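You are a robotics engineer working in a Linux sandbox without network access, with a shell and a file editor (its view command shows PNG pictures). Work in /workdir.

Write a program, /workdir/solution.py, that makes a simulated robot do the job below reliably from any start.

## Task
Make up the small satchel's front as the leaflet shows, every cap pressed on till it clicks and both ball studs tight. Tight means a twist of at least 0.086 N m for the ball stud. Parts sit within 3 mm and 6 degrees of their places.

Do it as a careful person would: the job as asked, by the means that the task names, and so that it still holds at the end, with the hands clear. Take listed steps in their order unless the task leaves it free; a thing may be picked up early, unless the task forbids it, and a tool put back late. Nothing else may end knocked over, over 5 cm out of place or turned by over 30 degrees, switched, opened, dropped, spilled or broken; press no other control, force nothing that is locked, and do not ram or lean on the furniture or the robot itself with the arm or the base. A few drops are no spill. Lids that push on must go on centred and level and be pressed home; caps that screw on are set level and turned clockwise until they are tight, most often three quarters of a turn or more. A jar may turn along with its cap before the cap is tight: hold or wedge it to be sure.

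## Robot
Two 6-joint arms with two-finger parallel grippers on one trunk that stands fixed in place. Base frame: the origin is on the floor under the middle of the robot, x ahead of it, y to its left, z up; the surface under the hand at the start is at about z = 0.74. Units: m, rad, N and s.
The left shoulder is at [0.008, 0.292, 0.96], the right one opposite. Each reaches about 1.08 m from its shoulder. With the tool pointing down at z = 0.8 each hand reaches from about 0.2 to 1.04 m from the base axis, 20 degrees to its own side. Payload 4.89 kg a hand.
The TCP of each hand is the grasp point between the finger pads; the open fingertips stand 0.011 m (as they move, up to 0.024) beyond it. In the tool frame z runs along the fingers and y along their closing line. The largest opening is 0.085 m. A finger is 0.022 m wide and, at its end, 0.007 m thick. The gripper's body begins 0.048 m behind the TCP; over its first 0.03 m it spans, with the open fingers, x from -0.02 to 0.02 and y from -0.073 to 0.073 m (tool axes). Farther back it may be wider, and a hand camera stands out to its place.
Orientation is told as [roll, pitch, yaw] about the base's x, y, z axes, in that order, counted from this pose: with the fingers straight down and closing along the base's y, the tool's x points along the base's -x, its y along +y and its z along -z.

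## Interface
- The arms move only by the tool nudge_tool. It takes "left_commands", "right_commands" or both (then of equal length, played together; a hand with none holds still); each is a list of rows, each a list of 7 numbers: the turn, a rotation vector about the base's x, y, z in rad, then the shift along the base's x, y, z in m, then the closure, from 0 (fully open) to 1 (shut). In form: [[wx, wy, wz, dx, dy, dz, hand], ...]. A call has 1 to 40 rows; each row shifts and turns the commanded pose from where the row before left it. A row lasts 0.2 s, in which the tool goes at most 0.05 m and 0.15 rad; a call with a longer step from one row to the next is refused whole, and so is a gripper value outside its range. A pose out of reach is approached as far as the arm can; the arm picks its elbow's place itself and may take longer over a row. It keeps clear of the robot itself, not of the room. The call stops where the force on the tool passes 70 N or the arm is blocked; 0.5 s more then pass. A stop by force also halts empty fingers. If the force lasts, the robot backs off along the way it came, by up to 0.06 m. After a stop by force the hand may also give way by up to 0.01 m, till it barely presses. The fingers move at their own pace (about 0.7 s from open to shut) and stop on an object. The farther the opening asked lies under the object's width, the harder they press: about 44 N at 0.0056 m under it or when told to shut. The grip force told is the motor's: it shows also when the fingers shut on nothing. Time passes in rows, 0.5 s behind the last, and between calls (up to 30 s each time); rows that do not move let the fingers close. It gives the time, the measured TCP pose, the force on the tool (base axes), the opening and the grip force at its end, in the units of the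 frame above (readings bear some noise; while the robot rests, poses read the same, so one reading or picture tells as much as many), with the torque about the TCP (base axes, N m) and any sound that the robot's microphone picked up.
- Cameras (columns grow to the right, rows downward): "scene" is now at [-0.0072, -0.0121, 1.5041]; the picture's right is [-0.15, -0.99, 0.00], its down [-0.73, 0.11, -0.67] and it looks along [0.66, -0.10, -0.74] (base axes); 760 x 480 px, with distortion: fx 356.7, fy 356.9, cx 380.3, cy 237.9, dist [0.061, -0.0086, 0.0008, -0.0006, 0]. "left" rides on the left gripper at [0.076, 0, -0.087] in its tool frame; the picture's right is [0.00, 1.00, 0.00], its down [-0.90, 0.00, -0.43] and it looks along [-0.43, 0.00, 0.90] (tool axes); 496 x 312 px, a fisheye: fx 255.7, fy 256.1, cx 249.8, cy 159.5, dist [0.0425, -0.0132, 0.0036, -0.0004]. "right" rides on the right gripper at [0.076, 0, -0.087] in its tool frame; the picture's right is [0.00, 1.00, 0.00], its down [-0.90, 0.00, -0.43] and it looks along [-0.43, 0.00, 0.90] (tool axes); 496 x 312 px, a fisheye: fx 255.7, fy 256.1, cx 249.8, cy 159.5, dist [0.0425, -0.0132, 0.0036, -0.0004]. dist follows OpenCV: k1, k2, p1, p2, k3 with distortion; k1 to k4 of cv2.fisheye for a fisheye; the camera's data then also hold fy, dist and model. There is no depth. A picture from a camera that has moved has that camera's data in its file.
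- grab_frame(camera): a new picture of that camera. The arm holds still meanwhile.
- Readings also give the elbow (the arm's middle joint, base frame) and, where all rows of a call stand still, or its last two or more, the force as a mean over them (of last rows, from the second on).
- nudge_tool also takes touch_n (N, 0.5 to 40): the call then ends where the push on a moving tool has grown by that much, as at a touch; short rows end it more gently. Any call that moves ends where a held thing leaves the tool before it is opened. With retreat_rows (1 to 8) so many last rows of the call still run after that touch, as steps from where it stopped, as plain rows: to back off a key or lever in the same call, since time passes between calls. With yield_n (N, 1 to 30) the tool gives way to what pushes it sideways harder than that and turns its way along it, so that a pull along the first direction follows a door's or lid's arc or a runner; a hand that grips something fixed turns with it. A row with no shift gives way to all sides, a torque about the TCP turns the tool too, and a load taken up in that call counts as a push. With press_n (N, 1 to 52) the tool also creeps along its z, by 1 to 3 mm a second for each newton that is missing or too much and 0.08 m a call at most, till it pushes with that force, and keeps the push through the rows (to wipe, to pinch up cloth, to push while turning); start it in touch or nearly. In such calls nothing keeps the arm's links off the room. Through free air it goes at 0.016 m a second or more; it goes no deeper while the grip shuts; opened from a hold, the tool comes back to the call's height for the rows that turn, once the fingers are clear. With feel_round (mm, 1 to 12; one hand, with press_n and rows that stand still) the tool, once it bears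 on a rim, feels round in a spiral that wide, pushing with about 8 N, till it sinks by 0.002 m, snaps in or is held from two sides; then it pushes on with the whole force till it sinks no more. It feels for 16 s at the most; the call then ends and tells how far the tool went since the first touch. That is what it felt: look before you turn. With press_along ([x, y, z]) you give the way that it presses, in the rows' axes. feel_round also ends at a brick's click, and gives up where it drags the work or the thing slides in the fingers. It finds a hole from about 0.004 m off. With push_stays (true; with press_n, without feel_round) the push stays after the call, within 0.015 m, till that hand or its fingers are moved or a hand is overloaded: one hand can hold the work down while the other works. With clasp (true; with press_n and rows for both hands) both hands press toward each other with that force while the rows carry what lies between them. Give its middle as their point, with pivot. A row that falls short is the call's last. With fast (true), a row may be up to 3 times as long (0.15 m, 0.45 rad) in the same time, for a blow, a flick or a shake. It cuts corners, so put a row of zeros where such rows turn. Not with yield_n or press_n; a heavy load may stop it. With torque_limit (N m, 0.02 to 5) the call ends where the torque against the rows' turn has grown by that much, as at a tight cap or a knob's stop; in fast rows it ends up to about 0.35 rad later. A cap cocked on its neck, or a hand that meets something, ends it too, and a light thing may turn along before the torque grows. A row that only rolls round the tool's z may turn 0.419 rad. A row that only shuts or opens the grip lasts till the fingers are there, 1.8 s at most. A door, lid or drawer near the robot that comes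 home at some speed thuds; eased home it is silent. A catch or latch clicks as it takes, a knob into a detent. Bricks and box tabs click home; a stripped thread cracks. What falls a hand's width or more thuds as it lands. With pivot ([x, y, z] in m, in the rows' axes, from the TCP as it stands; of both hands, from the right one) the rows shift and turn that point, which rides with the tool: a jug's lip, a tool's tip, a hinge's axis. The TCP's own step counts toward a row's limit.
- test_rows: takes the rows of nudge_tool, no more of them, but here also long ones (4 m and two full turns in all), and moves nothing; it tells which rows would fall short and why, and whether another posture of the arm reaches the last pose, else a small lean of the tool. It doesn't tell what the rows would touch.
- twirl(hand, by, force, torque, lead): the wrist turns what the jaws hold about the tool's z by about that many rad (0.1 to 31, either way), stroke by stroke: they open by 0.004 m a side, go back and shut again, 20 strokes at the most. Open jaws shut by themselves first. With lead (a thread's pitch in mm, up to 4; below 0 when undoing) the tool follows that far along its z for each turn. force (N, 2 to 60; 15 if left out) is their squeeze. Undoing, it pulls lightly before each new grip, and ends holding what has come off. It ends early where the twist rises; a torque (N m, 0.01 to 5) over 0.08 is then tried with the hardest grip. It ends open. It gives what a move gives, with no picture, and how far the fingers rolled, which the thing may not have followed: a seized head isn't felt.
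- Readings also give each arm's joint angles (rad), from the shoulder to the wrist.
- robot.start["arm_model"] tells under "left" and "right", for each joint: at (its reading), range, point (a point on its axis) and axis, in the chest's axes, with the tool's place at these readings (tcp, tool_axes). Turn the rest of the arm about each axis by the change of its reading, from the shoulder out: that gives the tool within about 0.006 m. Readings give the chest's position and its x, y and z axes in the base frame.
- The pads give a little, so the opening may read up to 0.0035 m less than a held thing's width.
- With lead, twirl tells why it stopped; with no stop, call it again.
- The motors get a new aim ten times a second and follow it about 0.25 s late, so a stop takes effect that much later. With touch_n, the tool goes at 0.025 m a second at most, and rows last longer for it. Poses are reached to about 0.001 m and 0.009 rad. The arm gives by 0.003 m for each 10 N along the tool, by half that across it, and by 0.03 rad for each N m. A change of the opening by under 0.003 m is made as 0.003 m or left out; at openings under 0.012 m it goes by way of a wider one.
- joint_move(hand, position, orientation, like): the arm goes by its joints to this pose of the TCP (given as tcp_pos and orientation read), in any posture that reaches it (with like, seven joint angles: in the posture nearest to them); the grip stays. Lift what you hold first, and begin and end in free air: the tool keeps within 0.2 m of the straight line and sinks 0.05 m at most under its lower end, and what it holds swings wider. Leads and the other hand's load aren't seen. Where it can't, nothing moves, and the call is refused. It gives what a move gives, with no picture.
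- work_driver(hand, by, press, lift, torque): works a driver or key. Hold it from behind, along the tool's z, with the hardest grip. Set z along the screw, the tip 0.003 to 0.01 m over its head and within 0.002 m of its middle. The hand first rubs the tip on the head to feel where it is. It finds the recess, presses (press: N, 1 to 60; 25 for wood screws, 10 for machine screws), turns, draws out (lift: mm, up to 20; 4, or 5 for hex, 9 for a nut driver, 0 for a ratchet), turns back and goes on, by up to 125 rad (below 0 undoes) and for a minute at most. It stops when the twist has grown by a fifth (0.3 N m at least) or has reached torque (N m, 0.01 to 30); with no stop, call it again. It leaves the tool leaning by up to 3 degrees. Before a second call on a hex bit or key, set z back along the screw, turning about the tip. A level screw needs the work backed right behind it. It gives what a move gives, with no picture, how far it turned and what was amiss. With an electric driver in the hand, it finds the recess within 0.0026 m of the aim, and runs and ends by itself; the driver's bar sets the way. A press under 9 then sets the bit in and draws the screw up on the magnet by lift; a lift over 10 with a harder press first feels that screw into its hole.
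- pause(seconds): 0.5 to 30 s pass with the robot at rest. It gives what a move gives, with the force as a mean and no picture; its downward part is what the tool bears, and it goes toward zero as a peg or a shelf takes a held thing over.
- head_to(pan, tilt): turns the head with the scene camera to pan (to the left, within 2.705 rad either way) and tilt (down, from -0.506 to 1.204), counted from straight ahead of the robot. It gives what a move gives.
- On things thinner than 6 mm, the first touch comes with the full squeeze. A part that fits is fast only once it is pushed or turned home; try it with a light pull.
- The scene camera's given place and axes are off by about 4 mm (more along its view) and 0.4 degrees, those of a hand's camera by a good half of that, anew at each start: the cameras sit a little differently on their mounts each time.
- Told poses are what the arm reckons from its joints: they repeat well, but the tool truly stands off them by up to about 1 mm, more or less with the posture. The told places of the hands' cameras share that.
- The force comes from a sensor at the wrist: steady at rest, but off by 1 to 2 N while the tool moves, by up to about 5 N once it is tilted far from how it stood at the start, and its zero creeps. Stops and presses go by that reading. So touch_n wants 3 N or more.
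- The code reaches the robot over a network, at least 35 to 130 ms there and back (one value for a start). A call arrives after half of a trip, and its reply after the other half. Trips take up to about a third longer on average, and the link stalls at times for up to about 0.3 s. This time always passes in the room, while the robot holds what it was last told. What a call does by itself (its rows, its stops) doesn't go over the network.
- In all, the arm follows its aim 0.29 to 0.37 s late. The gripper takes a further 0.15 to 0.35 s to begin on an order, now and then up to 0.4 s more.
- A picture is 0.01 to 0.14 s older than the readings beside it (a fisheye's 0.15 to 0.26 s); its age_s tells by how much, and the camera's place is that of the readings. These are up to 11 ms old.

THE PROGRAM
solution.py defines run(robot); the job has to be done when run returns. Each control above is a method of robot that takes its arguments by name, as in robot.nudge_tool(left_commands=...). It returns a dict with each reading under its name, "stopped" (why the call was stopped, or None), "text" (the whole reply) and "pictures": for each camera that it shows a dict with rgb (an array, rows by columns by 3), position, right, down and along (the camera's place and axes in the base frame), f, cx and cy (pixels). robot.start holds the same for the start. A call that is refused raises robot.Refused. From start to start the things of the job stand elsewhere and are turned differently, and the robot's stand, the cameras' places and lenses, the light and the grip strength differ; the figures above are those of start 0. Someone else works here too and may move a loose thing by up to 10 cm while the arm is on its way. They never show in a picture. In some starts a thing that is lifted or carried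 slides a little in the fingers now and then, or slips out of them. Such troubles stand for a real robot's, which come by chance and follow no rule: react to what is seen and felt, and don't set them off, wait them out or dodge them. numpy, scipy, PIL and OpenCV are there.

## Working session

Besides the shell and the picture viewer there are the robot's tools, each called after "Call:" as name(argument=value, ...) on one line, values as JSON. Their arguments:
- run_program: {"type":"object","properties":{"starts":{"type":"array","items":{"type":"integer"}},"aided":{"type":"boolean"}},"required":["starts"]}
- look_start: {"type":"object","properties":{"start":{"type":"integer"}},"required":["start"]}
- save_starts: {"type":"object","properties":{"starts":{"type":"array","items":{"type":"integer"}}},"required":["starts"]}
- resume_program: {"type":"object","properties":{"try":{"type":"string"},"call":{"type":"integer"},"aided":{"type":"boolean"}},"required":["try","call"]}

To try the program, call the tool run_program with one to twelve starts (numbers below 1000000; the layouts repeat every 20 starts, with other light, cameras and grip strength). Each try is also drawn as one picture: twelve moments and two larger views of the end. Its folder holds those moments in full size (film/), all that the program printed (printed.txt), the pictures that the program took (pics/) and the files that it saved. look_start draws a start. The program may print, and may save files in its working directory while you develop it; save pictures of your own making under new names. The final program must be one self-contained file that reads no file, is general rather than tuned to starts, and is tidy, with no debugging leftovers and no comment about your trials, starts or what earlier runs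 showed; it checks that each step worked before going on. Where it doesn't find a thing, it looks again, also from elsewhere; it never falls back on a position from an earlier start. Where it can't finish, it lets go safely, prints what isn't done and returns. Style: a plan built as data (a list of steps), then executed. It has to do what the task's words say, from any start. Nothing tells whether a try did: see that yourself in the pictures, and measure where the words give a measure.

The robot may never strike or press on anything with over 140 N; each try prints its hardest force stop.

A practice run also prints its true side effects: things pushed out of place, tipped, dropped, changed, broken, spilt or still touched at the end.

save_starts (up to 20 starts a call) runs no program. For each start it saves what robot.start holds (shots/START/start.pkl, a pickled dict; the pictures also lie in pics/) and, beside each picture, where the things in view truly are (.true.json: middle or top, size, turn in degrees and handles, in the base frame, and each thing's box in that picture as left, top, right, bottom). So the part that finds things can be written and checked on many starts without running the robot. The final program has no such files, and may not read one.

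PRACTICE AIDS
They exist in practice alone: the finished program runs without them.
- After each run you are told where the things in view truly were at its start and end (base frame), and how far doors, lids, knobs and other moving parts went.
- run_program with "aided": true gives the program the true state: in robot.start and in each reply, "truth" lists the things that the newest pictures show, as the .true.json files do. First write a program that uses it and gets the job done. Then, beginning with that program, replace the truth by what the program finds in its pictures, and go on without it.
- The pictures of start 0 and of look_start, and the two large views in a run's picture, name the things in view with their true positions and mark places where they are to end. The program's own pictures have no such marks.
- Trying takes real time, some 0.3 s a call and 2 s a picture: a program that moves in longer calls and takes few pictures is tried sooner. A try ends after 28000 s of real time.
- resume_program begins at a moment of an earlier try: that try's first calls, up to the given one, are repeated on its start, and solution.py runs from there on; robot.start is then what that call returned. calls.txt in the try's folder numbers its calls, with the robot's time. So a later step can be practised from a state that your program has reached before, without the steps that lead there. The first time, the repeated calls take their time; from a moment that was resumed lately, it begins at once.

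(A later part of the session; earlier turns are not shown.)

View /workdir/pics/t.png

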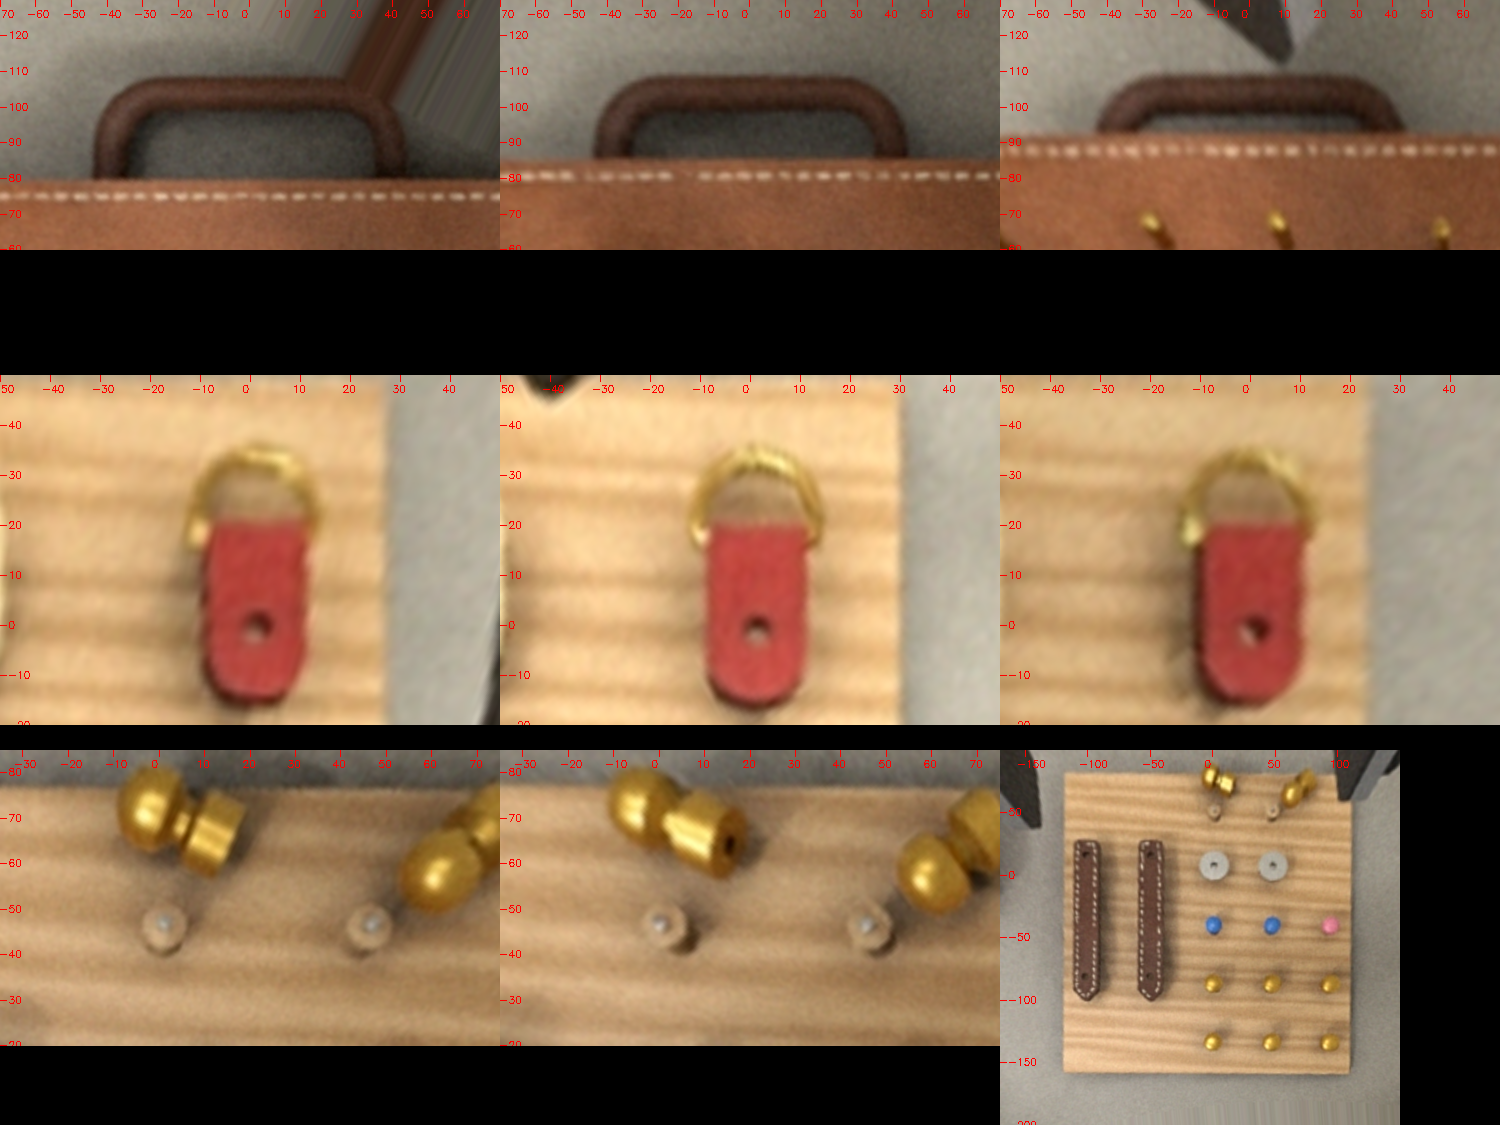

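```bash
cd /workdir; ls dev; cat dev/p1_geometry.py dev/p2_shapes.py
```

```text
ba0.py
base.py
cal1.py
cal2.py
cal3.py
cal4.py
e1.py
e2.py
e3.py
e4.py
lib.py
mountL.pkl
mountR.pkl
mounts.pkl
p1_geometry.py
p2_shapes.py
p3_vision.py
p5_hand.py
v10.py
v11.py
v12.py
v13.py
v14.py
v7.py
v8.py
v9.py
x1.py
x2.py
x2b.py
x3.py
x4.py
x5.py
x_common.py
from dataclasses import dataclass, field

import cv2
import numpy as np
from scipy.spatial.transform import Rotation

MM = 1e-3
UP = np.array([0.0, 0.0, 1.0])


# ---------------------------------------------------------------- poses

def frame(position=(0, 0, 0), turn=(0, 0, 0)):
    """A 4 x 4 pose from a position and a rotation vector."""
    pose = np.eye(4)
    pose[:3, :3] = cv2.Rodrigues(np.array(turn, float))[0]
    pose[:3, 3] = position
    return pose


def level(position, yaw=0.0):
    return frame(position, (0, 0, yaw))


def inverse(pose):
    return np.linalg.inv(pose)


def carry(pose, points):
    return np.asarray(points, float) @ pose[:3, :3].T + pose[:3, 3]


def shifted(pose, by):
    return frame(by) @ pose


def lifted(pose, height):
    return shifted(pose, (0, 0, height))


def varied(pose, change):
    """The pose shifted by change[:3] and turned in place by change[3:], in the outer axes."""
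    result = frame(turn=change[3:6]) @ pose
    result[:3, 3] = pose[:3, 3] + change[:3]
    return result


def difference(pose, start):
    """The change that takes start to pose; the counterpart of varied."""
    turn = Rotation.from_matrix(pose[:3, :3] @ start[:3, :3].T).as_rotvec()
    return np.r_[pose[:3, 3] - start[:3, 3], turn]


def yaw_of(pose):
    return np.arctan2(pose[1, 0], pose[0, 0])


def tilt_of(pose):
    return np.arccos(np.clip(pose[2, 2], -1, 1))


def wrap(angle):
    return (angle + np.pi) % (2 * np.pi) - np.pi


def norm(vector):
    return float(np.linalg.norm(vector))


def unit(vectors):
    return vectors / (np.linalg.norm(vectors, axis=-1, keepdims=True) + 1e-12)


# ---------------------------------------------------------------- shapes (drawn in mm)

STEP, LIGHT_LINE, DARK_LINE = 0, 1, -1


def arc(x, y, radius, start, end):
    angles = np.radians(np.linspace(start, end, 2 + int(abs(end - start) / 12)))
    return np.c_[x + radius * np.cos(angles), y + radius * np.sin(angles)]


def mirrored(right_half):
    """A closed anticlockwise outline from its right half, given from the bottom up."""
    half = np.vstack(right_half).astype(float)
    return np.vstack([half, half[::-1] * (-1, 1), half[:1]])


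def rounded(half_width, bottom, top, bottom_radius, top_radius):
    return mirrored([arc(half_width - bottom_radius, bottom + bottom_radius, bottom_radius, -90, 0),
                     arc(half_width - top_radius, top - top_radius, top_radius, 0, 90)])


def along(line, spacing):
    """Evenly spaced points on a line of points, and the line's direction at each."""
    line = np.asarray(line, float)
    run = np.r_[0, np.cumsum(np.linalg.norm(np.diff(line, axis=0), axis=1))]
    count = max(2, int(round(run[-1] / spacing)))
    places = (np.arange(count) + 0.5) * run[-1] / count

    def at(offset):
        return np.stack([np.interp(places + offset, run, column) for column in line.T], -1)

    return at(0), unit(at(0.3 * spacing) - at(-0.3 * spacing))


def contour_of(lines):
    """Points (m), directions and kinds from (line in mm, height in mm, spacing, kind) entries."""
    pieces = []
    for line, height, spacing, kind in lines:
        line = np.asarray(line, float)
        if line.shape[1] == 2:
            line = np.c_[line, np.full(len(line), height)]
        points, directions = along(line, spacing)
        pieces.append((points * MM, directions, np.full(len(points), kind)))
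    return [np.concatenate(column) for column in zip(*pieces)]


class Plate:
    """A flat part with its origin on its face; y points to the satchel's handle."""

    def __init__(self, name, colour, outline, holes=(), stitches=None, marks=(), thickness=4.0):
        self.name, self.colour, self.outline, self.stitches = name, colour, outline, stitches
        self.holes, self.marks = np.reshape(holes, (-1, 2)), marks
        self.height = thickness * MM
        self.box = np.array([[*outline.min(0), -thickness], [*outline.max(0), 0]]) * MM
        spacing = np.clip(np.ptp(outline, axis=0).max() / 80, 0.9, 2.2)
        lines = [(outline, 0, spacing, STEP)]
        lines += [(arc(x, y, HOLE_RADIUS, 0, 360), 0, 1.0, STEP) for x, y in self.holes]
        lines += [(mark, 0, 1.5, DARK_LINE) for mark in marks]
        if stitches is not None:
            lines.append((stitches, 0, 0.6 * spacing, LIGHT_LINE))
        self.face = contour_of(lines)
        self.foot = contour_of([(outline, -thickness, spacing, STEP)])

    def contour(self, eye):
        """What a camera at eye (in the part's frame) sees of the edges."""
        points, directions, _ = self.foot
        facing = np.sum(np.cross(directions, UP) * unit(eye - points), axis=1) > 0.3
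        if self.height > 10 * MM:
            facing[:] = False
        return [np.concatenate([top, low[facing]]) for top, low in zip(self.face, self.foot)]


class Turned:
    """A round part with its origin in the middle of its foot, made of convex (radius, height) profiles."""

    def __init__(self, name, colour, profiles, bore=None):
        self.name, self.colour, self.bore = name, colour, bore
        ring = arc(0, 0, 1, 0, 360)[:-1]
        ring = unit(along(np.vstack([ring, ring[:1]]), 0.1)[0])
        self.bodies = [np.vstack([np.c_[radius * ring, np.full(len(ring), height)]
                                  for radius, height in profile]) * MM for profile in profiles]
        self.radius, self.height = np.vstack(profiles).max(0) * MM
        self.box = np.array([[-self.radius, -self.radius, 0], [self.radius, self.radius, self.height]])

    def contour(self, eye):
        """The silhouette from eye (in the part's frame), and the rims of a flat face."""
        sight = unit(UP * self.height / 2 - eye)
        axes = np.linalg.svd(sight[None])[2][1:]

        def flat(points):
            return ((points - eye) @ axes.T / ((points - eye) @ sight)[:, None] * 1e3).astype(np.float32)

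        rims = [body[cv2.convexHull(flat(body), returnPoints=False)[:, 0]] for body in self.bodies]
        pieces = []
        for rim in rims:
            points, directions, kinds = contour_of([(np.vstack([rim, rim[:1]]) / MM, 0, 0.7, STEP)])
            free = np.ones(len(points), bool)
            for other in rims:
                if other is not rim:
                    hull = flat(other)
                    free &= [cv2.pointPolygonTest(hull, (float(u), float(v)), True) < -3 for u, v in flat(points)]
            pieces.append((points[free], directions[free], kinds[free]))
        if self.bore:
            top = self.height / MM if eye[2] > 0 else 0.0
            near = np.degrees(np.arctan2(eye[1], eye[0]))
            pieces.append(contour_of([(arc(0, 0, self.bore, 0, 360), top, 0.6, STEP),
                                      (arc(0, 0, self.radius / MM, near - 55, near + 55), top, 0.7, STEP)]))
        return [np.concatenate(column) for column in zip(*pieces)]


def domed(radius, side, height):
    angles = np.radians(np.linspace(0, 80, 7))
    return [(radius, 0), *zip(radius * np.cos(angles), side + (height - side) * np.sin(angles) / np.sin(angles[-1]))]


HOLE_RADIUS = 2.5
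SATCHEL = Plate('satchel', (140, 82, 54), rounded(111.15, -78.1, 78.1, 14, 14),
                stitches=rounded(107.4, -74.3, 74.3, 10.6, 10.6), thickness=42.0)
FLAP = Plate('flap panel', (62, 108, 98), rounded(105.1, -28.1, 28.1, 19, 4.5),
             [(-89, 6), (-54, 6), (-15, 8), (0, -15), (15, 8), (54, 6), (89, 6)],
             rounded(102.15, -25.05, 25.05, 16, 2.5))
POCKET = Plate('pocket panel', (228, 184, 122), rounded(102.1, -27.1, 27.1, 13, 3.5),
               [(-89, -4), (-54, -4), (54, -4), (89, -4)], rounded(99.15, -24.05, 24.05, 9.5, 1.5))
BADGE = Plate('cat badge', (215, 190, 135),
              mirrored([arc(11, -8.5, 16.1, -90, 0), (27.1, 11.5), (24, 24.7), (9, 11.6)]),
              [(-15, 5.5), (0, -17.5), (15, 5.5)],
              marks=[[(side * 11.5, low), (side * 22.5, high)]
                     for side in (-1, 1) for low, high in ((-13, -7.7), (-16.3, -13.5))])
STRAP = Plate('closing strap', (88, 56, 50),
              mirrored([(0, -61.9), (9.5, -52.8), arc(5.5, 57.7, 4, 0, 90)]), [(0, -42), (0, 50)],
              mirrored([(0, -57.8), (6.55, -51.4), (6.55, 58.7)]))
TAB = Plate('ring tab', (150, 52, 54), rounded(10, -14, 21, 10, 0.3), [(0, 0)])
RIVET_CAP = Turned('rivet cap', (200, 155, 50), [domed(6.9, 4.2, 6.8)])
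EYE_CAP = Turned('eye cap', (50, 110, 195), [domed(6.05, 4.3, 7.2)])
NOSE_CAP = Turned('nose cap', (215, 115, 140), [domed(6.05, 4.3, 7.2)])
CONCHO = Turned('silver concho', (175, 175, 170), [[(11.1, 0), (11.1, 4)]], bore=2.6)
STUD = Turned('ball stud', (200, 155, 50), [[(7.9, 0), (7.9, 7.2), (5, 9.5)], arc(0, 18.2, 8.25, -70, 80)])


# ---------------------------------------------------------------- the hand
# Its frame has the origin at the TCP, z up along the fingers and y along their closing line.

FULL_GAP = 0.085
FINGER_REACH = ([0.0, 12.3, 21.3, 29.3, 42.4, 55.3, 68.4, 85.1], [24.0, 24.1, 24.0, 23.6, 22.2, 20.0, 16.6, 10.8])
CAMERA_MOUNT = frame((-0.0757, 0, 0.087), (0, -np.radians(25.51), 0)) @ np.array(
    [[0, 1, 0, 0], [1, 0, 0, 0], [0, 0, -1, 0], [0, 0, 0, 1.0]])


def finger_reach(gap):
    """How far the fingertips stand beyond the TCP at this opening."""
    return float(np.interp(gap / MM, *FINGER_REACH)) * MM


class Pads:
    """The outlines of the wide open finger pads."""

    edges = contour_of([(line, 0, 0.6, STEP) for side in (-1, 1) for line in (
        [(-9.3, side * 43.4, -10), (-9.3, side * 48.4, -10)],
        [(-6.5, side * 42.4, -10), (8, side * 42.4, -10)],
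        [(10.1, side * 42.4, -8), (10.1, side * 42.4, 15)])])

    def contour(self, eye):
        return self.edges


def hand_boxes(gap):
    """Boxes in the hand's frame that hold the fingers and the gripper's body."""
    inner, tip = gap / 2 - 0.7 * MM, -finger_reach(gap)
    boxes = [[(-0.022, -0.075, 0.046), (0.022, 0.075, 0.12)]]
    for side in (-1, 1):
        for half, thickness, low, high in ((0.011, 0.009, tip, tip + 0.040), (0.010, 0.017, tip + 0.004, tip + 0.040),
                                           (0.019, 0.040, tip + 0.034, 0.050)):
            near, far = sorted((side * inner, side * (inner + thickness)))
            boxes.append([(-half, near, low), (half, far, high)])
    return np.array(boxes)
```

```bash
cd /workdir; cat dev/p3_vision.py dev/p5_hand.py
```

```text
# ---------------------------------------------------------------- pictures

class Picture:
    """A picture with its lens; pose is the camera's, and screens are (pose, box) pairs that hide things."""

    def __init__(self, data, gains=1.0):
        self.rgb = np.clip(data['rgb'].astype(np.float32) * np.float32(gains) / 255, 0, 1)
        self.lab = cv2.cvtColor(cv2.GaussianBlur(self.rgb, (0, 0), 0.6), cv2.COLOR_RGB2Lab)
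        self.focal, self.centre = np.array([data['f'], data['fy']]), np.array([data['cx'], data['cy']])
        self.bend, self.fisheye = np.array(data['dist'], float), data['model'] == 'fisheye'
        self.pose = frame(data['position'])
        axes = np.array([data['right'], data['down'], data['along']]).T
        self.pose[:3, :3] = Rotation.from_matrix(axes).as_matrix()
        self.screens = []

    def pixels(self, points):
        """Where points in the camera's frame fall in the picture."""
        x, y, z = np.moveaxis(points, -1, 0)
        k = self.bend
        if self.fisheye:
            radius = np.hypot(x, y) + 1e-12
            angle = np.arctan2(radius, z)
            scale = angle * np.polyval([*k[::-1], 1], np.minimum(angle, 1.4) ** 2) / radius
            u, v = x * scale, y * scale
        else:
            x, y = x / np.maximum(z, 1e-3), y / np.maximum(z, 1e-3)
            square = x * x + y * y
            scale = np.polyval([k[4], k[1], k[0], 1], np.minimum(square, 3))
            u = x * scale + 2 * k[2] * x * y + k[3] * (square + 2 * x * x)
            v = y * scale + 2 * k[3] * x * y + k[2] * (square + 2 * y * y)
        return np.stack([u, v], -1) * self.focal + self.centre

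    def project(self, points):
        return self.pixels(carry(inverse(self.pose), points))

    def shows(self, points, margin=3):
        """Which points in the base frame lie in the picture and behind no screen."""
        pixels = self.project(points)
        seen = np.all((pixels > margin) & (pixels < np.array(self.rgb.shape[1::-1]) - 1 - margin), axis=-1)
        for pose, (low, high) in self.screens:
            back = inverse(pose)
            eye = carry(back, self.pose[:3, 3])
            way = carry(back, points) - eye + 1e-12
            first, second = (low - eye) / way, (high - eye) / way
            enter, leave = np.minimum(first, second).max(-1), np.maximum(first, second).min(-1)
            seen &= (enter > leave) | (enter > 1) | (leave < 0)
        return seen


def sample(image, pixels):
    pixels = pixels.astype(np.float32)
    return cv2.remap(image, pixels[..., 0], pixels[..., 1], cv2.INTER_CUBIC, borderMode=cv2.BORDER_REPLICATE)


# ---------------------------------------------------------------- fitting a shape's edges

def edge_offsets(picture, pixels, normals, kinds, reach):
    """For each pixel, the offset along its normal to the best edge of its kind, and that edge's worth."""
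    steps = np.arange(-int(2 * reach) - 5, int(2 * reach) + 6) / 2
    across = pixels[:, None] + normals[:, None] * steps[:, None]
    sideways = normals[:, None, ::-1] * (0.7, -0.7)
    profile = sum(sample(picture.lab, across + k * sideways) for k in (-1, 0, 1)) / 3
    step = np.linalg.norm(profile[:, 6:-2] - profile[:, 2:-6], axis=-1)
    light = profile[..., 0] * kinds[:, None]
    before, after = light[:, 4:-4] - light[:, :-8], light[:, 4:-4] - light[:, 8:]
    is_step = (kinds == STEP)[:, None]
    response = np.where(is_step, step, (before + after) / 2)
    strength = np.maximum(np.where(is_step, step / 2, np.minimum(before, after)), 0)[:, 1:-1]
    left, middle, right = response[:, :-2], response[:, 1:-1], response[:, 2:]
    places = steps[5:-5] + 0.25 * np.clip((right - left) / (2 * middle - left - right + 1e-6), -1, 1)
    worth = np.where((middle >= left) & (middle > right), strength ** 2 / (strength ** 2 + 9), 0)
    best = np.argmax(worth * np.exp(-0.5 * (places / reach) ** 2), axis=1)
    rows = np.arange(len(best))
    return places[rows, best], worth[rows, best]


def match_edges(picture, shape, in_camera, reach):
    """The shape's visible edge points, with the edge that each one finds in the picture."""
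    points, directions, kinds = shape.contour(inverse(in_camera)[:3, 3])
    if not isinstance(shape, Pads):
        seen = picture.shows(carry(picture.pose @ in_camera, points))
        points, directions, kinds = points[seen], directions[seen], kinds[seen]
    if len(points) == 0:
        return points, np.zeros((0, 2)), np.zeros((0, 2)), np.zeros(0), np.zeros(0)
    pixels = picture.pixels(carry(in_camera, points))
    normals = unit(picture.pixels(carry(in_camera, points + 1e-4 * directions)) - pixels)[:, ::-1] * (1, -1)
    offsets, worth = edge_offsets(picture, pixels, normals, kinds, reach)
    return points, normals, pixels + normals * offsets[:, None], offsets, worth


def align(sights, spread, reaches):
    """Finds the changes that lay each (picture, shape, changes -> pose in camera) on its edges.

    spread is how large each change is likely to be. Gives the changes, their remaining spread,
    and the share of each sight's edges that the picture bears out.
    """
    spread = np.maximum(spread, 1e-7)
    changes, steps = np.zeros(len(spread)), np.eye(len(spread)) * 1e-5
    for reach in reaches:
        matches = [match_edges(picture, shape, place(changes), reach) for picture, shape, place in sights]
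        worth = np.concatenate([match[4] for match in matches])

        def misses(at):
            return np.concatenate([np.sum((picture.pixels(carry(place(at), points)) - found) * normals, axis=1)
                                   for (picture, _, place), (points, normals, found, _, _) in zip(sights, matches)])

        miss = misses(changes)
        slopes = np.stack([misses(changes + step) - miss for step in steps], -1) / 1e-5
        move = np.zeros(len(spread))
        for _ in range(4):
            weights = 2 * worth / (1 + ((miss + slopes @ move) / (0.3 * reach)) ** 2) ** 2
            stiffness = slopes.T @ (slopes * weights[:, None]) + np.diag(spread ** -2)
            move = -np.linalg.solve(stiffness, slopes.T @ (weights * miss) + changes / spread ** 2)
        changes = changes + move
    shares = []
    for picture, shape, place in sights:
        offsets, worth = match_edges(picture, shape, place(changes), 1.5)[3:]
        shares.append(np.sum(worth * np.exp(-(offsets / 0.8) ** 2)) / max(len(worth), 20))
    return changes, np.sqrt(np.diag(np.linalg.inv(stiffness))), shares


@dataclass
class Fit:
    pose: np.ndarray
    share: float
    doubt: np.ndarray = field(default_factory=lambda: np.zeros(6))


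def fit(shape, pose, pictures, spread, reaches=(5, 3.5, 2.5, 1.5, 1.5)):
    """Refines a pose in the base frame; spread is in mm and mrad."""
    sights = [(picture, shape, lambda change, back=inverse(picture.pose): back @ varied(pose, change))
              for picture in pictures]
    change, doubt, shares = align(sights, np.array(spread) * MM, reaches)
    return Fit(varied(pose, change), float(np.mean(shares)), doubt)


# ---------------------------------------------------------------- moving a hand

class Trouble(Exception):
    """A step didn't go as it should."""


class Hand:
    """One arm. Its pose is reckoned in the frame that its own camera sees."""

    def __init__(self, robot, side):
        self.robot, self.side = robot, side
        self.mount, self.gains, self.offset = CAMERA_MOUNT, 1.0, np.zeros(3)
        self.note(robot.start)
        self.closure = 1 - min(self.gap / FULL_GAP, 1)

    def note(self, reply):
        self.reply = reply
        self.told = np.array(reply[f'{self.side}_tcp_pos'])
        self.pose = frame(self.told + self.offset,
                          Rotation.from_euler('xyz', reply[f'{self.side}_orientation']).as_rotvec())
        self.gap = reply[f'{self.side}_finger_gap']
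        self.force = np.array(reply[f'{self.side}_contact_force'])
        self.moment = np.array(reply[f'{self.side}_moment'])
        return reply

    def rows(self, poses, step=0.04, turn=0.14):
        rows, start = [], self.pose
        for pose in poses:
            change = difference(pose, start)
            count = max(1, int(np.ceil(max(norm(change[:3]) / step, norm(change[3:]) / turn))))
            rows += [[*(change[3:] / count).tolist(), *(change[:3] / count).tolist(), float(self.closure)]] * count
            start = pose
        return rows

    def still(self, count):
        return [[0.0] * 6 + [float(self.closure)]] * count

    def play(self, rows, **options):
        """Plays rows; gives the reason if they were stopped."""
        for first in range(0, len(rows), 40):
            reply = self.note(self.robot.nudge_tool(**{f'{self.side}_commands': rows[first:first + 40]}, **options))
            if reply['stopped']:
                return reply['stopped']
        return None

    def move(self, *poses, step=0.04, turn=0.14):
        stopped = self.play(self.rows(poses, step, turn) + self.still(1))
        if stopped:
            raise Trouble(f'the {self.side} arm was stopped: {stopped}')

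    def settle(self, target, shift=0.25 * MM, turn=0.004):
        """Corrects the pose by way of small detours, since the arm ignores very small steps."""
        for _ in range(5):
            error = difference(target, self.pose)
            turned = max(abs(error[5]), norm(error[3:5]) / 2) > turn
            if not turned and norm(error[:2]) < shift and abs(error[2]) < 2.5 * shift:
                return
            goal = target if turned else varied(self.pose, np.r_[error[:3], 0, 0, 0])
            self.move(varied(goal, np.array([0, 0, 0.003, 0, 0, 0.02 * turned])), goal)

    def set_gap(self, gap):
        self.closure = float(np.clip(1 - gap / FULL_GAP, 0, 1))
        self.play(self.still(2))

    def look(self):
        picture = Picture(self.robot.grab_frame(camera=self.side)['pictures'][self.side], self.gains)
        self.pose = picture.hand = picture.pose @ inverse(CAMERA_MOUNT)
        self.offset = self.pose[:3, 3] - self.told
        picture.pose = self.pose @ self.mount
        picture.screens = [(self.pose, box) for box in hand_boxes(self.gap)]
        return picture

    def calibrate(self, pictures, satchel):
        """Finds how the camera sits on the hand from views of the satchel and of the open fingers."""
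        sights = [(picture, SATCHEL, lambda change, hand=picture.hand:
                   inverse(hand @ varied(CAMERA_MOUNT, change[:6])) @ varied(satchel, change[6:]))
                  for picture in pictures]
        sights += [(picture, Pads(), lambda change: inverse(varied(CAMERA_MOUNT, change[:6]))) for picture in pictures]
        spread = np.array([3, 3, 3, 6, 6, 6, 6, 6, 3, 0, 0, 40]) * MM
        change, _, shares = align(sights, spread, (12, 9, 6, 4, 2.5, 1.5, 1.5))
        self.mount = varied(CAMERA_MOUNT, change[:6])
        for picture in pictures:
            picture.pose = picture.hand @ self.mount
        return Fit(varied(satchel, change[6:]), min(shares))


def viewpoint(point, height, yaw, ahead=0.0):
    """A hand pose with the TCP this high over the point, drawn back so that the point lies ahead of it."""
    return level(point, yaw) @ frame((-ahead, 0, height))
```

```bash
cd /workdir; cat dev/x2b.py dev/x_common.py dev/lib.py dev/v14.py dev/v13.py dev/x5.py
```

```text
KNOWN = []
def learn(reply):
    T = reply.get('truth') or []; T = T['things'] if isinstance(T, dict) else T
    for t in T:
        if not any(k['name'] == t['name'] and norm(np.array(k['centre']) - t['centre']) < 0.006 for k in KNOWN): KNOWN.append(t)
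def take(name):
    t = [t for t in KNOWN if t['name'] == name and not t.get('used') and t['centre'][2] < 0.775][0]; t['used'] = 1
    return t
def calib(h, sat):
    pics = []
    for yaw in (0, 0.9, -0.9):
        h.move(viewpoint(sat[:3, 3], 0.10, yaw, -0.01)); pics.append(h.look())
    f = h.calibrate(pics, sat); print(h.side, 'mount', difference(h.mount, CAMERA_MOUNT) * 1e3, f.share, f.pose[:3, 3] * 1e3)
    return f.pose
def pick(h, shape, T, grasp, width, name, squeeze=0.004):
    h.closure = 1 - min(1, (width + 0.012) / FULL_GAP)
    G = T @ grasp
    h.move(lifted(h.pose, 0.03), lifted(G, 0.09), lifted(G, 0.04) @ frame((0.03, 0, 0)))
    p1 = h.look(); h.move(lifted(G, 0.02)); p2 = h.look()
    f = fit(shape, T, [p1, p2], [3, 3, 2, 0, 0, 30 if isinstance(shape, Plate) else 0], (9, 7, 5, 3.5, 2.5, 1.5, 1.5)); print(name, 'seen', difference(f.pose, T) * 1e3, f.share)
    T = f.pose; G = T @ grasp; keep(name + '_pre', p2, [(shape, T)])
    h.move(lifted(G, 0.008)); h.settle(lifted(G, 0.008)); h.move(G, step=0.004); show('down', h, G)
    h.set_gap(width - squeeze); show('shut', h, G)
    held = inverse(h.pose) @ T
    h.move(lifted(G, 0.012), lifted(G, 0.08), step=0.02); show('up', h)
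    return held
def hover(h, shape, held, sat, seat, height, name):
    goal = lifted(sat @ seat @ inverse(held), height)
    h.move(lifted(goal, 0.03), goal); p = h.look()
    f = fit(shape, h.pose @ held, [p], [2, 2, 2, 10, 10, 20] if isinstance(shape, Plate) else [2, 2, .3, 0, 0, 0])
    print('  held', difference(inverse(h.pose) @ f.pose, held) * 1e3, f.doubt * 1e3, f.share)
    held = inverse(h.pose) @ f.pose
    p.screens.append((f.pose, shape.box + [[-MM], [MM]]))
    s = fit(SATCHEL, sat, [p], [2, 2, .3, 0, 0, 10], (3, 2, 1.5)); print('  sat', difference(s.pose, sat) * 1e3, s.doubt * 1e3, s.share)
    p.screens.pop(); keep(name + '_hover', p, [(shape, f.pose), (SATCHEL, s.pose)])
    goal = s.pose @ seat @ inverse(held)
    h.settle(lifted(goal, height)); show('aligned', h, goal)
    return goal
def near(yaw, want):
    return yaw + np.pi * round((want - yaw) / np.pi)
def lay(h, shape, sat, seat, width, at, turn, depth, name, centre=0):
    t = take(shape.name)
    T = level((*t['centre'][:2], 0.761 if shape is not CONCHO else 0.755), np.radians(t['yaw']) if shape is not CONCHO else yaw_of(sat)) @ frame((0, -centre, 0))
    turn = near(yaw_of(sat) + turn, 0.1) - yaw_of(sat)
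    held = pick(h, shape, T, level((0, at, finger_reach(width) - depth), turn), width, name)
    goal = hover(h, shape, held, sat, frame(seat), 0.018, name)
    h.play(h.rows([lifted(goal, -0.001)], 0.002), touch_n=4); show('touch', h, goal)
    h.set_gap(width + 0.006); show('open', h, goal)
    h.move(lifted(goal, 0.04), step=0.015); p = h.look()
    f = fit(shape, sat @ frame(seat), [p], [2, 2, 2, 20, 20, 40]); print('  placed', difference(inverse(sat) @ f.pose, frame(seat)) * 1e3, f.share); keep(name + '_done', p, [(shape, f.pose)])
def cap(h, shape, sat, seat, name, above, mode, turn=np.pi / 2):
    t = take(shape.name); width = 2 * shape.radius
    turn = near(yaw_of(sat) + turn, 0.1) - yaw_of(sat)
    held = pick(h, shape, level((*t['centre'][:2], 0.755)), frame((0, 0, finger_reach(width) + above)), width, name, 0.006)
    goal = hover(h, shape, held, sat, level(seat, turn), 0.010, name)
    h.play(h.rows([lifted(goal, -0.001)], 0.002), touch_n=4); show('touch', h, goal)
    if mode == 'shut':
        h.set_gap(0.022); h.move(lifted(goal, 0.014), step=0.015); h.set_gap(0); goal = lifted(goal, shape.height - above)
        h.play(h.rows([lifted(goal, -0.001)], 0.002), touch_n=4); show('touch', h, goal)
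    h.play([[0, 0, 0, 0, 0, -0.0012, h.closure]] * 12, touch_n=15); show(' push', h, goal)
    h.set_gap(0.022); h.move(lifted(goal, 0.03), step=0.015); keep(f'{name}_done', h.look())
def run(robot):
    L, R = Hand(robot, 'left'), Hand(robot, 'right')
    for n, c in (('rivet cap', (.458,-.384)), ('rivet cap', (.537,-.321)), ('rivet cap', (.518,-.362)), ('rivet cap', (.499,-.403)), ('eye cap', (.578,-.340)), ('eye cap', (.559,-.381)), ('nose cap', (.540,-.422)),
                 ('silver concho', (.619,-.359)), ('silver concho', (.600,-.400))):
        KNOWN.append(dict(name=n, centre=[*c, 0.758], yaw=0))
    for n, c, y in (('cat badge', (.716,.220), -102), ('ring tab', (.734,.296), -102), ('ring tab', (.702,.143), -102), ('closing strap', (.620,-.253), -115), ('closing strap', (.599,-.297), -115)):
        KNOWN.append(dict(name=n, centre=[*c, 0.758], yaw=y))
    sat0 = level((0.6635, -0.038, 0.7815), np.radians(-88))
    park = lambda h: h.move(lifted(h.pose, 0.05), level((0.5, 0.35 if h is L else -0.36, 0.95)))
    R.move(lifted(R.pose, 0.05)); R.set_gap(0.085); L.set_gap(0.085)
    satR = calib(R, sat0); park(R)
    satL = calib(L, sat0)
    pickle.dump((L.mount, R.mount, satL, satR), open('state.pkl', 'wb'))
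    lay(L, BADGE, satL, (0, 0.0445, 0.008), 0.054, 0.001, np.pi / 2, 0.0045, 'badge')
    park(L)
    cap(R, NOSE_CAP, satR, (0, 0.027, 0.008), 'nose', 0.0012, 'press')
    cap(R, EYE_CAP, satR, (-0.015, 0.050, 0.008), 'eye0', 0.0012, 'press', 0)
    cap(R, EYE_CAP, satR, (0.015, 0.050, 0.008), 'eye1', 0.0012, 'press')
    for x in (-0.0541, 0.0541):
        lay(R, STRAP, satR, (x, -0.002, 0.008), 0.019, 0.002, np.pi / 2, 0.006, f'strap{x}')
    park(R)
    for x in (-0.0892, 0.0892):
        lay(L, TAB, satL, (x, 0.0481, 0.008), 0.020, 0.006, np.pi / 2, 0.0045, f'tab{x}', 0.011)
    park(L)
    for x in (-0.0892, -0.0541, 0.0541, 0.0892):
        cap(R, RIVET_CAP, satR, (x, 0.0481, 0.008), f'cap{x}', 0.0012, 'press')
    for x in (-0.0541, 0.0541):
        lay(R, CONCHO, satR, (x, -0.0441, 0.008), 0.0222, 0, np.pi / 2, 0.001, f'concho{x}')
    park(R)

import pickle
np.set_printoptions(precision=2, suppress=True, linewidth=200)
SHOTS = {}
def keep(name, pic, items=()):
    SHOTS[name] = dict(rgb=(pic.rgb * 255).round().astype(np.uint8), pose=pic.pose, hand=pic.hand, screens=pic.screens, items=[(s.name, T) for s, T in items])
    pickle.dump(SHOTS, open('shots.pkl', 'wb'))
def truth(robot, name):
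    T = robot.start['truth']; T = T['things'] if isinstance(T, dict) else T
    return [t for t in T if t['name'] == name]
def extra(h):
    return [l for l in h.reply['text'].split('\n') if not l.startswith(('left', 'right', 'chest', 'head', 'time'))]
def show(tag, h, ref=None):
    d = '' if ref is None else difference(h.pose, ref) * 1e3
    print(tag, d, 'F', h.force, 'M', h.moment, 'gap %.1f' % (h.gap * 1e3), 'grip', h.reply[h.side + '_grasp_force'], extra(h))
import pickle, glob, os, sys, json, time
for _f in sorted(glob.glob('/workdir/dev/p[0-9]_*.py')):
    exec(compile(open(_f).read(), _f, 'exec'))
np.set_printoptions(precision=2, suppress=True, linewidth=200)
def overlay(pic, items, scale=3, box=None):
    im = cv2.resize((pic.rgb[:, :, ::-1] * 255).astype(np.uint8), None, fx=scale, fy=scale, interpolation=cv2.INTER_CUBIC)
    allp = []
    for shape, T in items:
        pts, n, found, off, w = match_edges(pic, shape, inverse(pic.pose) @ T, 1.5)
        for (u, v), o, ww in zip(pic.project(carry(T, pts)), off, w):
            c = (0, 255, 0) if ww > 0.4 and abs(o) < 0.7 else (255, 0, 255)
            cv2.circle(im, (int(round((u + .5) * scale - .5)), int(round((v + .5) * scale - .5))), 0 if scale < 5 else 1, c, -1)
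            allp.append((u, v))
    if box is not None:
        cu, cv_ = (np.mean(allp, 0) if len(box) == 2 else box[2:]) if (allp or len(box) > 2) else (248, 156)
        im = cv2.getRectSubPix(im, (box[0] * scale, box[1] * scale), (float(int(cu * scale)) + .5, float(int(cv_ * scale)) + .5))
    return im
def grid(ims, cols):
    h = max(i.shape[0] for i in ims); w = max(i.shape[1] for i in ims)
    ims = [cv2.copyMakeBorder(i, 0, h - i.shape[0], 0, w - i.shape[1], cv2.BORDER_CONSTANT) for i in ims]
    while len(ims) % cols: ims.append(np.zeros_like(ims[0]))
    return np.vstack([np.hstack(ims[i:i + cols]) for i in range(0, len(ims), cols)])
exec(open('/workdir/dev/lib.py').read())
class FakeRobot: pass
def load(f):
    D=pickle.load(open(f+'/survey.pkl','rb')); T=D['truth']; T=T['things'] if isinstance(T,dict) else T
    t=[t for t in T if t['name']=='small satchel'][0]
    sat=level((*t['centre'][:2],0.782),np.radians(t['yaw']))@frame((0,-0.017,0))
    P={}
    for side in('left','right'):
        h=Hand.__new__(Hand)
        for k,vs in D['views'].items():
            if k.startswith(side):
                P[k]=[]
                for v in vs:
                    p=Picture(v['data']); p.hand=p.pose@inverse(CAMERA_MOUNT); p.screens=[(p.hand,b) for b in hand_boxes(v['gap'])]; P[k].append(p)
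        s=h.calibrate(P[side+'_satchel'],sat); print(side,s.pose[:3,3]*1e3,difference(s.pose,sat)*1e3,s.share,difference(h.mount,CAMERA_MOUNT)*1e3)
        for k in P:
            if k.startswith(side):
                for p in P[k]: p.pose=p.hand@h.mount
    return D,T,P,s.pose
def rect(p,pose,x0,x1,y0,y1,res,tick=10):
    xs=np.arange(x0,x1,res); ys=np.arange(y1,y0,-res)
    X,Y=np.meshgrid(xs,ys); im=np.ascontiguousarray((np.clip(sample(p.rgb,p.project(carry(pose,np.stack([X,Y,0*X],-1)*MM))),0,1)[:,:,::-1]*255).astype(np.uint8))
    for x in np.arange(np.ceil(x0/tick)*tick,x1,tick):
        u=int((x-x0)/res); cv2.line(im,(u,0),(u,6),(0,0,255),1); cv2.putText(im,'%d'%x,(u-8,17),0,0.33,(0,0,255),1)
    for y in np.arange(np.ceil(y0/tick)*tick,y1,tick):
        v=int((y1-y)/res); cv2.line(im,(0,v),(6,v),(0,0,255),1); cv2.putText(im,'%d'%y,(8,v+3),0,0.33,(0,0,255),1)
    return im
if __name__=='__main__':
    D,T,P,sat=load('runs/015_start21')
    ims=[rect(p,lifted(sat,-0.021),-70,70,60,130,0.28) for p in P['right_satchel']]
    t=[t for t in T if t['name']=='ring tab'][1]
    tab=level((*t['centre'][:2],0.759),np.radians(t['yaw']))@frame((0,-0.0115,0))
    ims+=[rect(p,tab,-50,50,-20,50,0.2) for p in P['left_board']]
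    D,T,P,sat=load('runs/016_start37')
    con=[np.array(t['centre']) for t in T if t['name']=='silver concho']; d=con[1]-con[0]
    B=level((*con[0][:2],0.755),np.arctan2(d[1],d[0]))
    ims+=[rect(p,B,-35,75,20,85,0.22) for p in P['right_studs']]+[rect(P['right_board'][0],lifted(B,-.007),-170,150,-200,100,0.8,50)]
    cv2.imwrite('pics/t.png',grid(ims,3))
exec(open('/workdir/dev/lib.py').read())
def tint(rgb): 
    l=np.log(rgb+0.03); return l[...,[0,2]]-l[...,1:2]
def balance(datas):
    rgb=np.concatenate([cv2.blur(d['rgb'],(3,3)).reshape(-1,3)[::3] for d in datas])/255
    rgb=rgb[(rgb.min(1)>0.25)&(rgb.max(1)<0.95)]
    t=tint(rgb); c=np.array([0.04,-0.10])
    for r in (0.2,0.12,0.08,0.06,0.06): c=np.median(t[np.linalg.norm(t-c,axis=1)<r],0)
    return np.exp(-np.array([c[0],0,c[1]])*1.06)
stats={}
for f in sorted(glob.glob('runs/01[56]_start*/survey.pkl')):
    D=pickle.load(open(f,'rb')); T=D['truth']; T=T['things'] if isinstance(T,dict) else T
    g={k:balance([v['data'] for v in D['views'][k+'_satchel']]) for k in('left','right')}
    g2={k:balance([v['data'] for v in D['views'][k+'_board']]) for k in('left','right')}
    gs=balance([D['scene']])
    print(f[-13:-11],gs,g['left'],g2['left'],g['right'],g2['right'])
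    con=[np.array(t['centre']) for t in T if t['name']=='silver concho']; d=con[1]-con[0]; e=np.array([-d[1],d[0],0]); e*=np.sign(e[0])
    pts=[(t['name'],np.array(t['centre'])+(0,0,.001)) for t in T if t['name'] not in('silver concho','ring tab','small satchel')]
    pts+=[('silver concho',c+d/6+(0,0,.002)) for c in con]+[('eye',c-e) for c in con]+[('nose',con[1]+d-e),('wood',con[0]+d/2-e/2-(0,0,.009)),('table',con[0]-4.6*e-(0,0,.017))]
    pts+=[('tab',carry(level(t['centre'],np.radians(t['yaw'])),(0,-0.002,0.002))) for t in T if t['name']=='ring tab']+[('sat',np.array(t['centre'])+(0,0,.012)) for t in T if t['name']=='small satchel']
    for k,vs in list(D['views'].items())+[('scene',[dict(data=D['scene'])])]:
        for v in vs:
            p=Picture(v['data'],gs if k=='scene' else g[k.split('_')[0]])
            if k!='scene': p.screens=[(p.pose@inverse(CAMERA_MOUNT),b) for b in hand_boxes(0.085)]
            for n,c in pts:
                if p.shows(c[None])[0] and (norm(c-p.pose[:3,3])<0.33 or k=='scene' and n in('sat','wood','table','flap panel')):
                    o=np.array([(i,j,0) for i in(-1,0,1) for j in(-1,0,1)])*0.0022
                    rgb=sample(p.rgb,p.project(c+o)[None])[0]
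                    stats.setdefault(n+('/scene' if k=='scene' else ''),[]).append(np.c_[tint(np.clip(rgb,0,1)),rgb[:,1]])
for n,v in stats.items():
    v=np.vstack(v); print('%-18s'%n,len(v),'u',np.percentile(v[:,0],[5,25,50,75,95]),'v',np.percentile(v[:,1],[5,25,50,75,95]),'g',np.percentile(v[:,2],[5,50,95]))

def run(robot):
    L, R = Hand(robot, 'left'), Hand(robot, 'right')
    D = dict(truth=robot.start['truth'], views={})
    p = Picture(robot.start['pictures']['scene'])
    xs = np.arange(0.36, 0.95, 0.004); ys = np.arange(-0.9, -0.4, 0.002)
    im = sample(p.lab[..., 0], p.project(np.stack([*np.meshgrid(xs, ys, indexing='ij'), np.full((len(xs), len(ys)), 0.74)], -1)))
    wall = ys[6 + np.argmax(np.median(im[:, 12:] + im[:, :-12] - 2 * im[:, 6:-6], 0))]; print('wall', wall)
    parks = {L: level((0.42, 0.42, 1.0)), R: level((0.38, wall + 0.22, 1.0))}
    for h in (L, R): h.move(parks[h])
    D['scene'] = robot.grab_frame(camera='scene')['pictures']['scene']
    def shot(h, name, pose):
        if h is R: pose[1, 3] = max(pose[1, 3], wall + 0.18)
        h.move(pose); r = robot.grab_frame(camera=h.side)
        D['views'].setdefault(h.side + '_' + name, []).append(dict(data=r['pictures'][h.side], gap=h.gap, truth=r.get('truth'), told=h.told))
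    t = truth(robot, 'small satchel')[0]
    sat = level((*t['centre'][:2], 0.7815), np.radians(t['yaw'])) @ frame((0, -0.017, 0))
    mean = lambda *names: np.mean([t['centre'] for n in names for t in truth(robot, n)], 0)
    for h, c in ((L, mean('flap panel')), (R, (mean('silver concho') + mean('closing strap') + mean('rivet cap')) / 3)):
        for yaw in (0, 0.8, -0.8):
            shot(h, 'board', viewpoint(c, 0.17, yaw, 0.01))
        if h is R:
            for yaw in (-0.6, 0.6):
                shot(h, 'studs', viewpoint(mean('ball stud'), 0.075, yaw, 0.02))
        h.move(lifted(h.pose, 0.04))
        for yaw in (0.9, 0, -0.9):
            shot(h, 'satchel', viewpoint(sat[:3, 3], 0.10, yaw, 0.0))
        h.move(parks[h])
    pickle.dump(D, open('survey.pkl', 'wb'))
```

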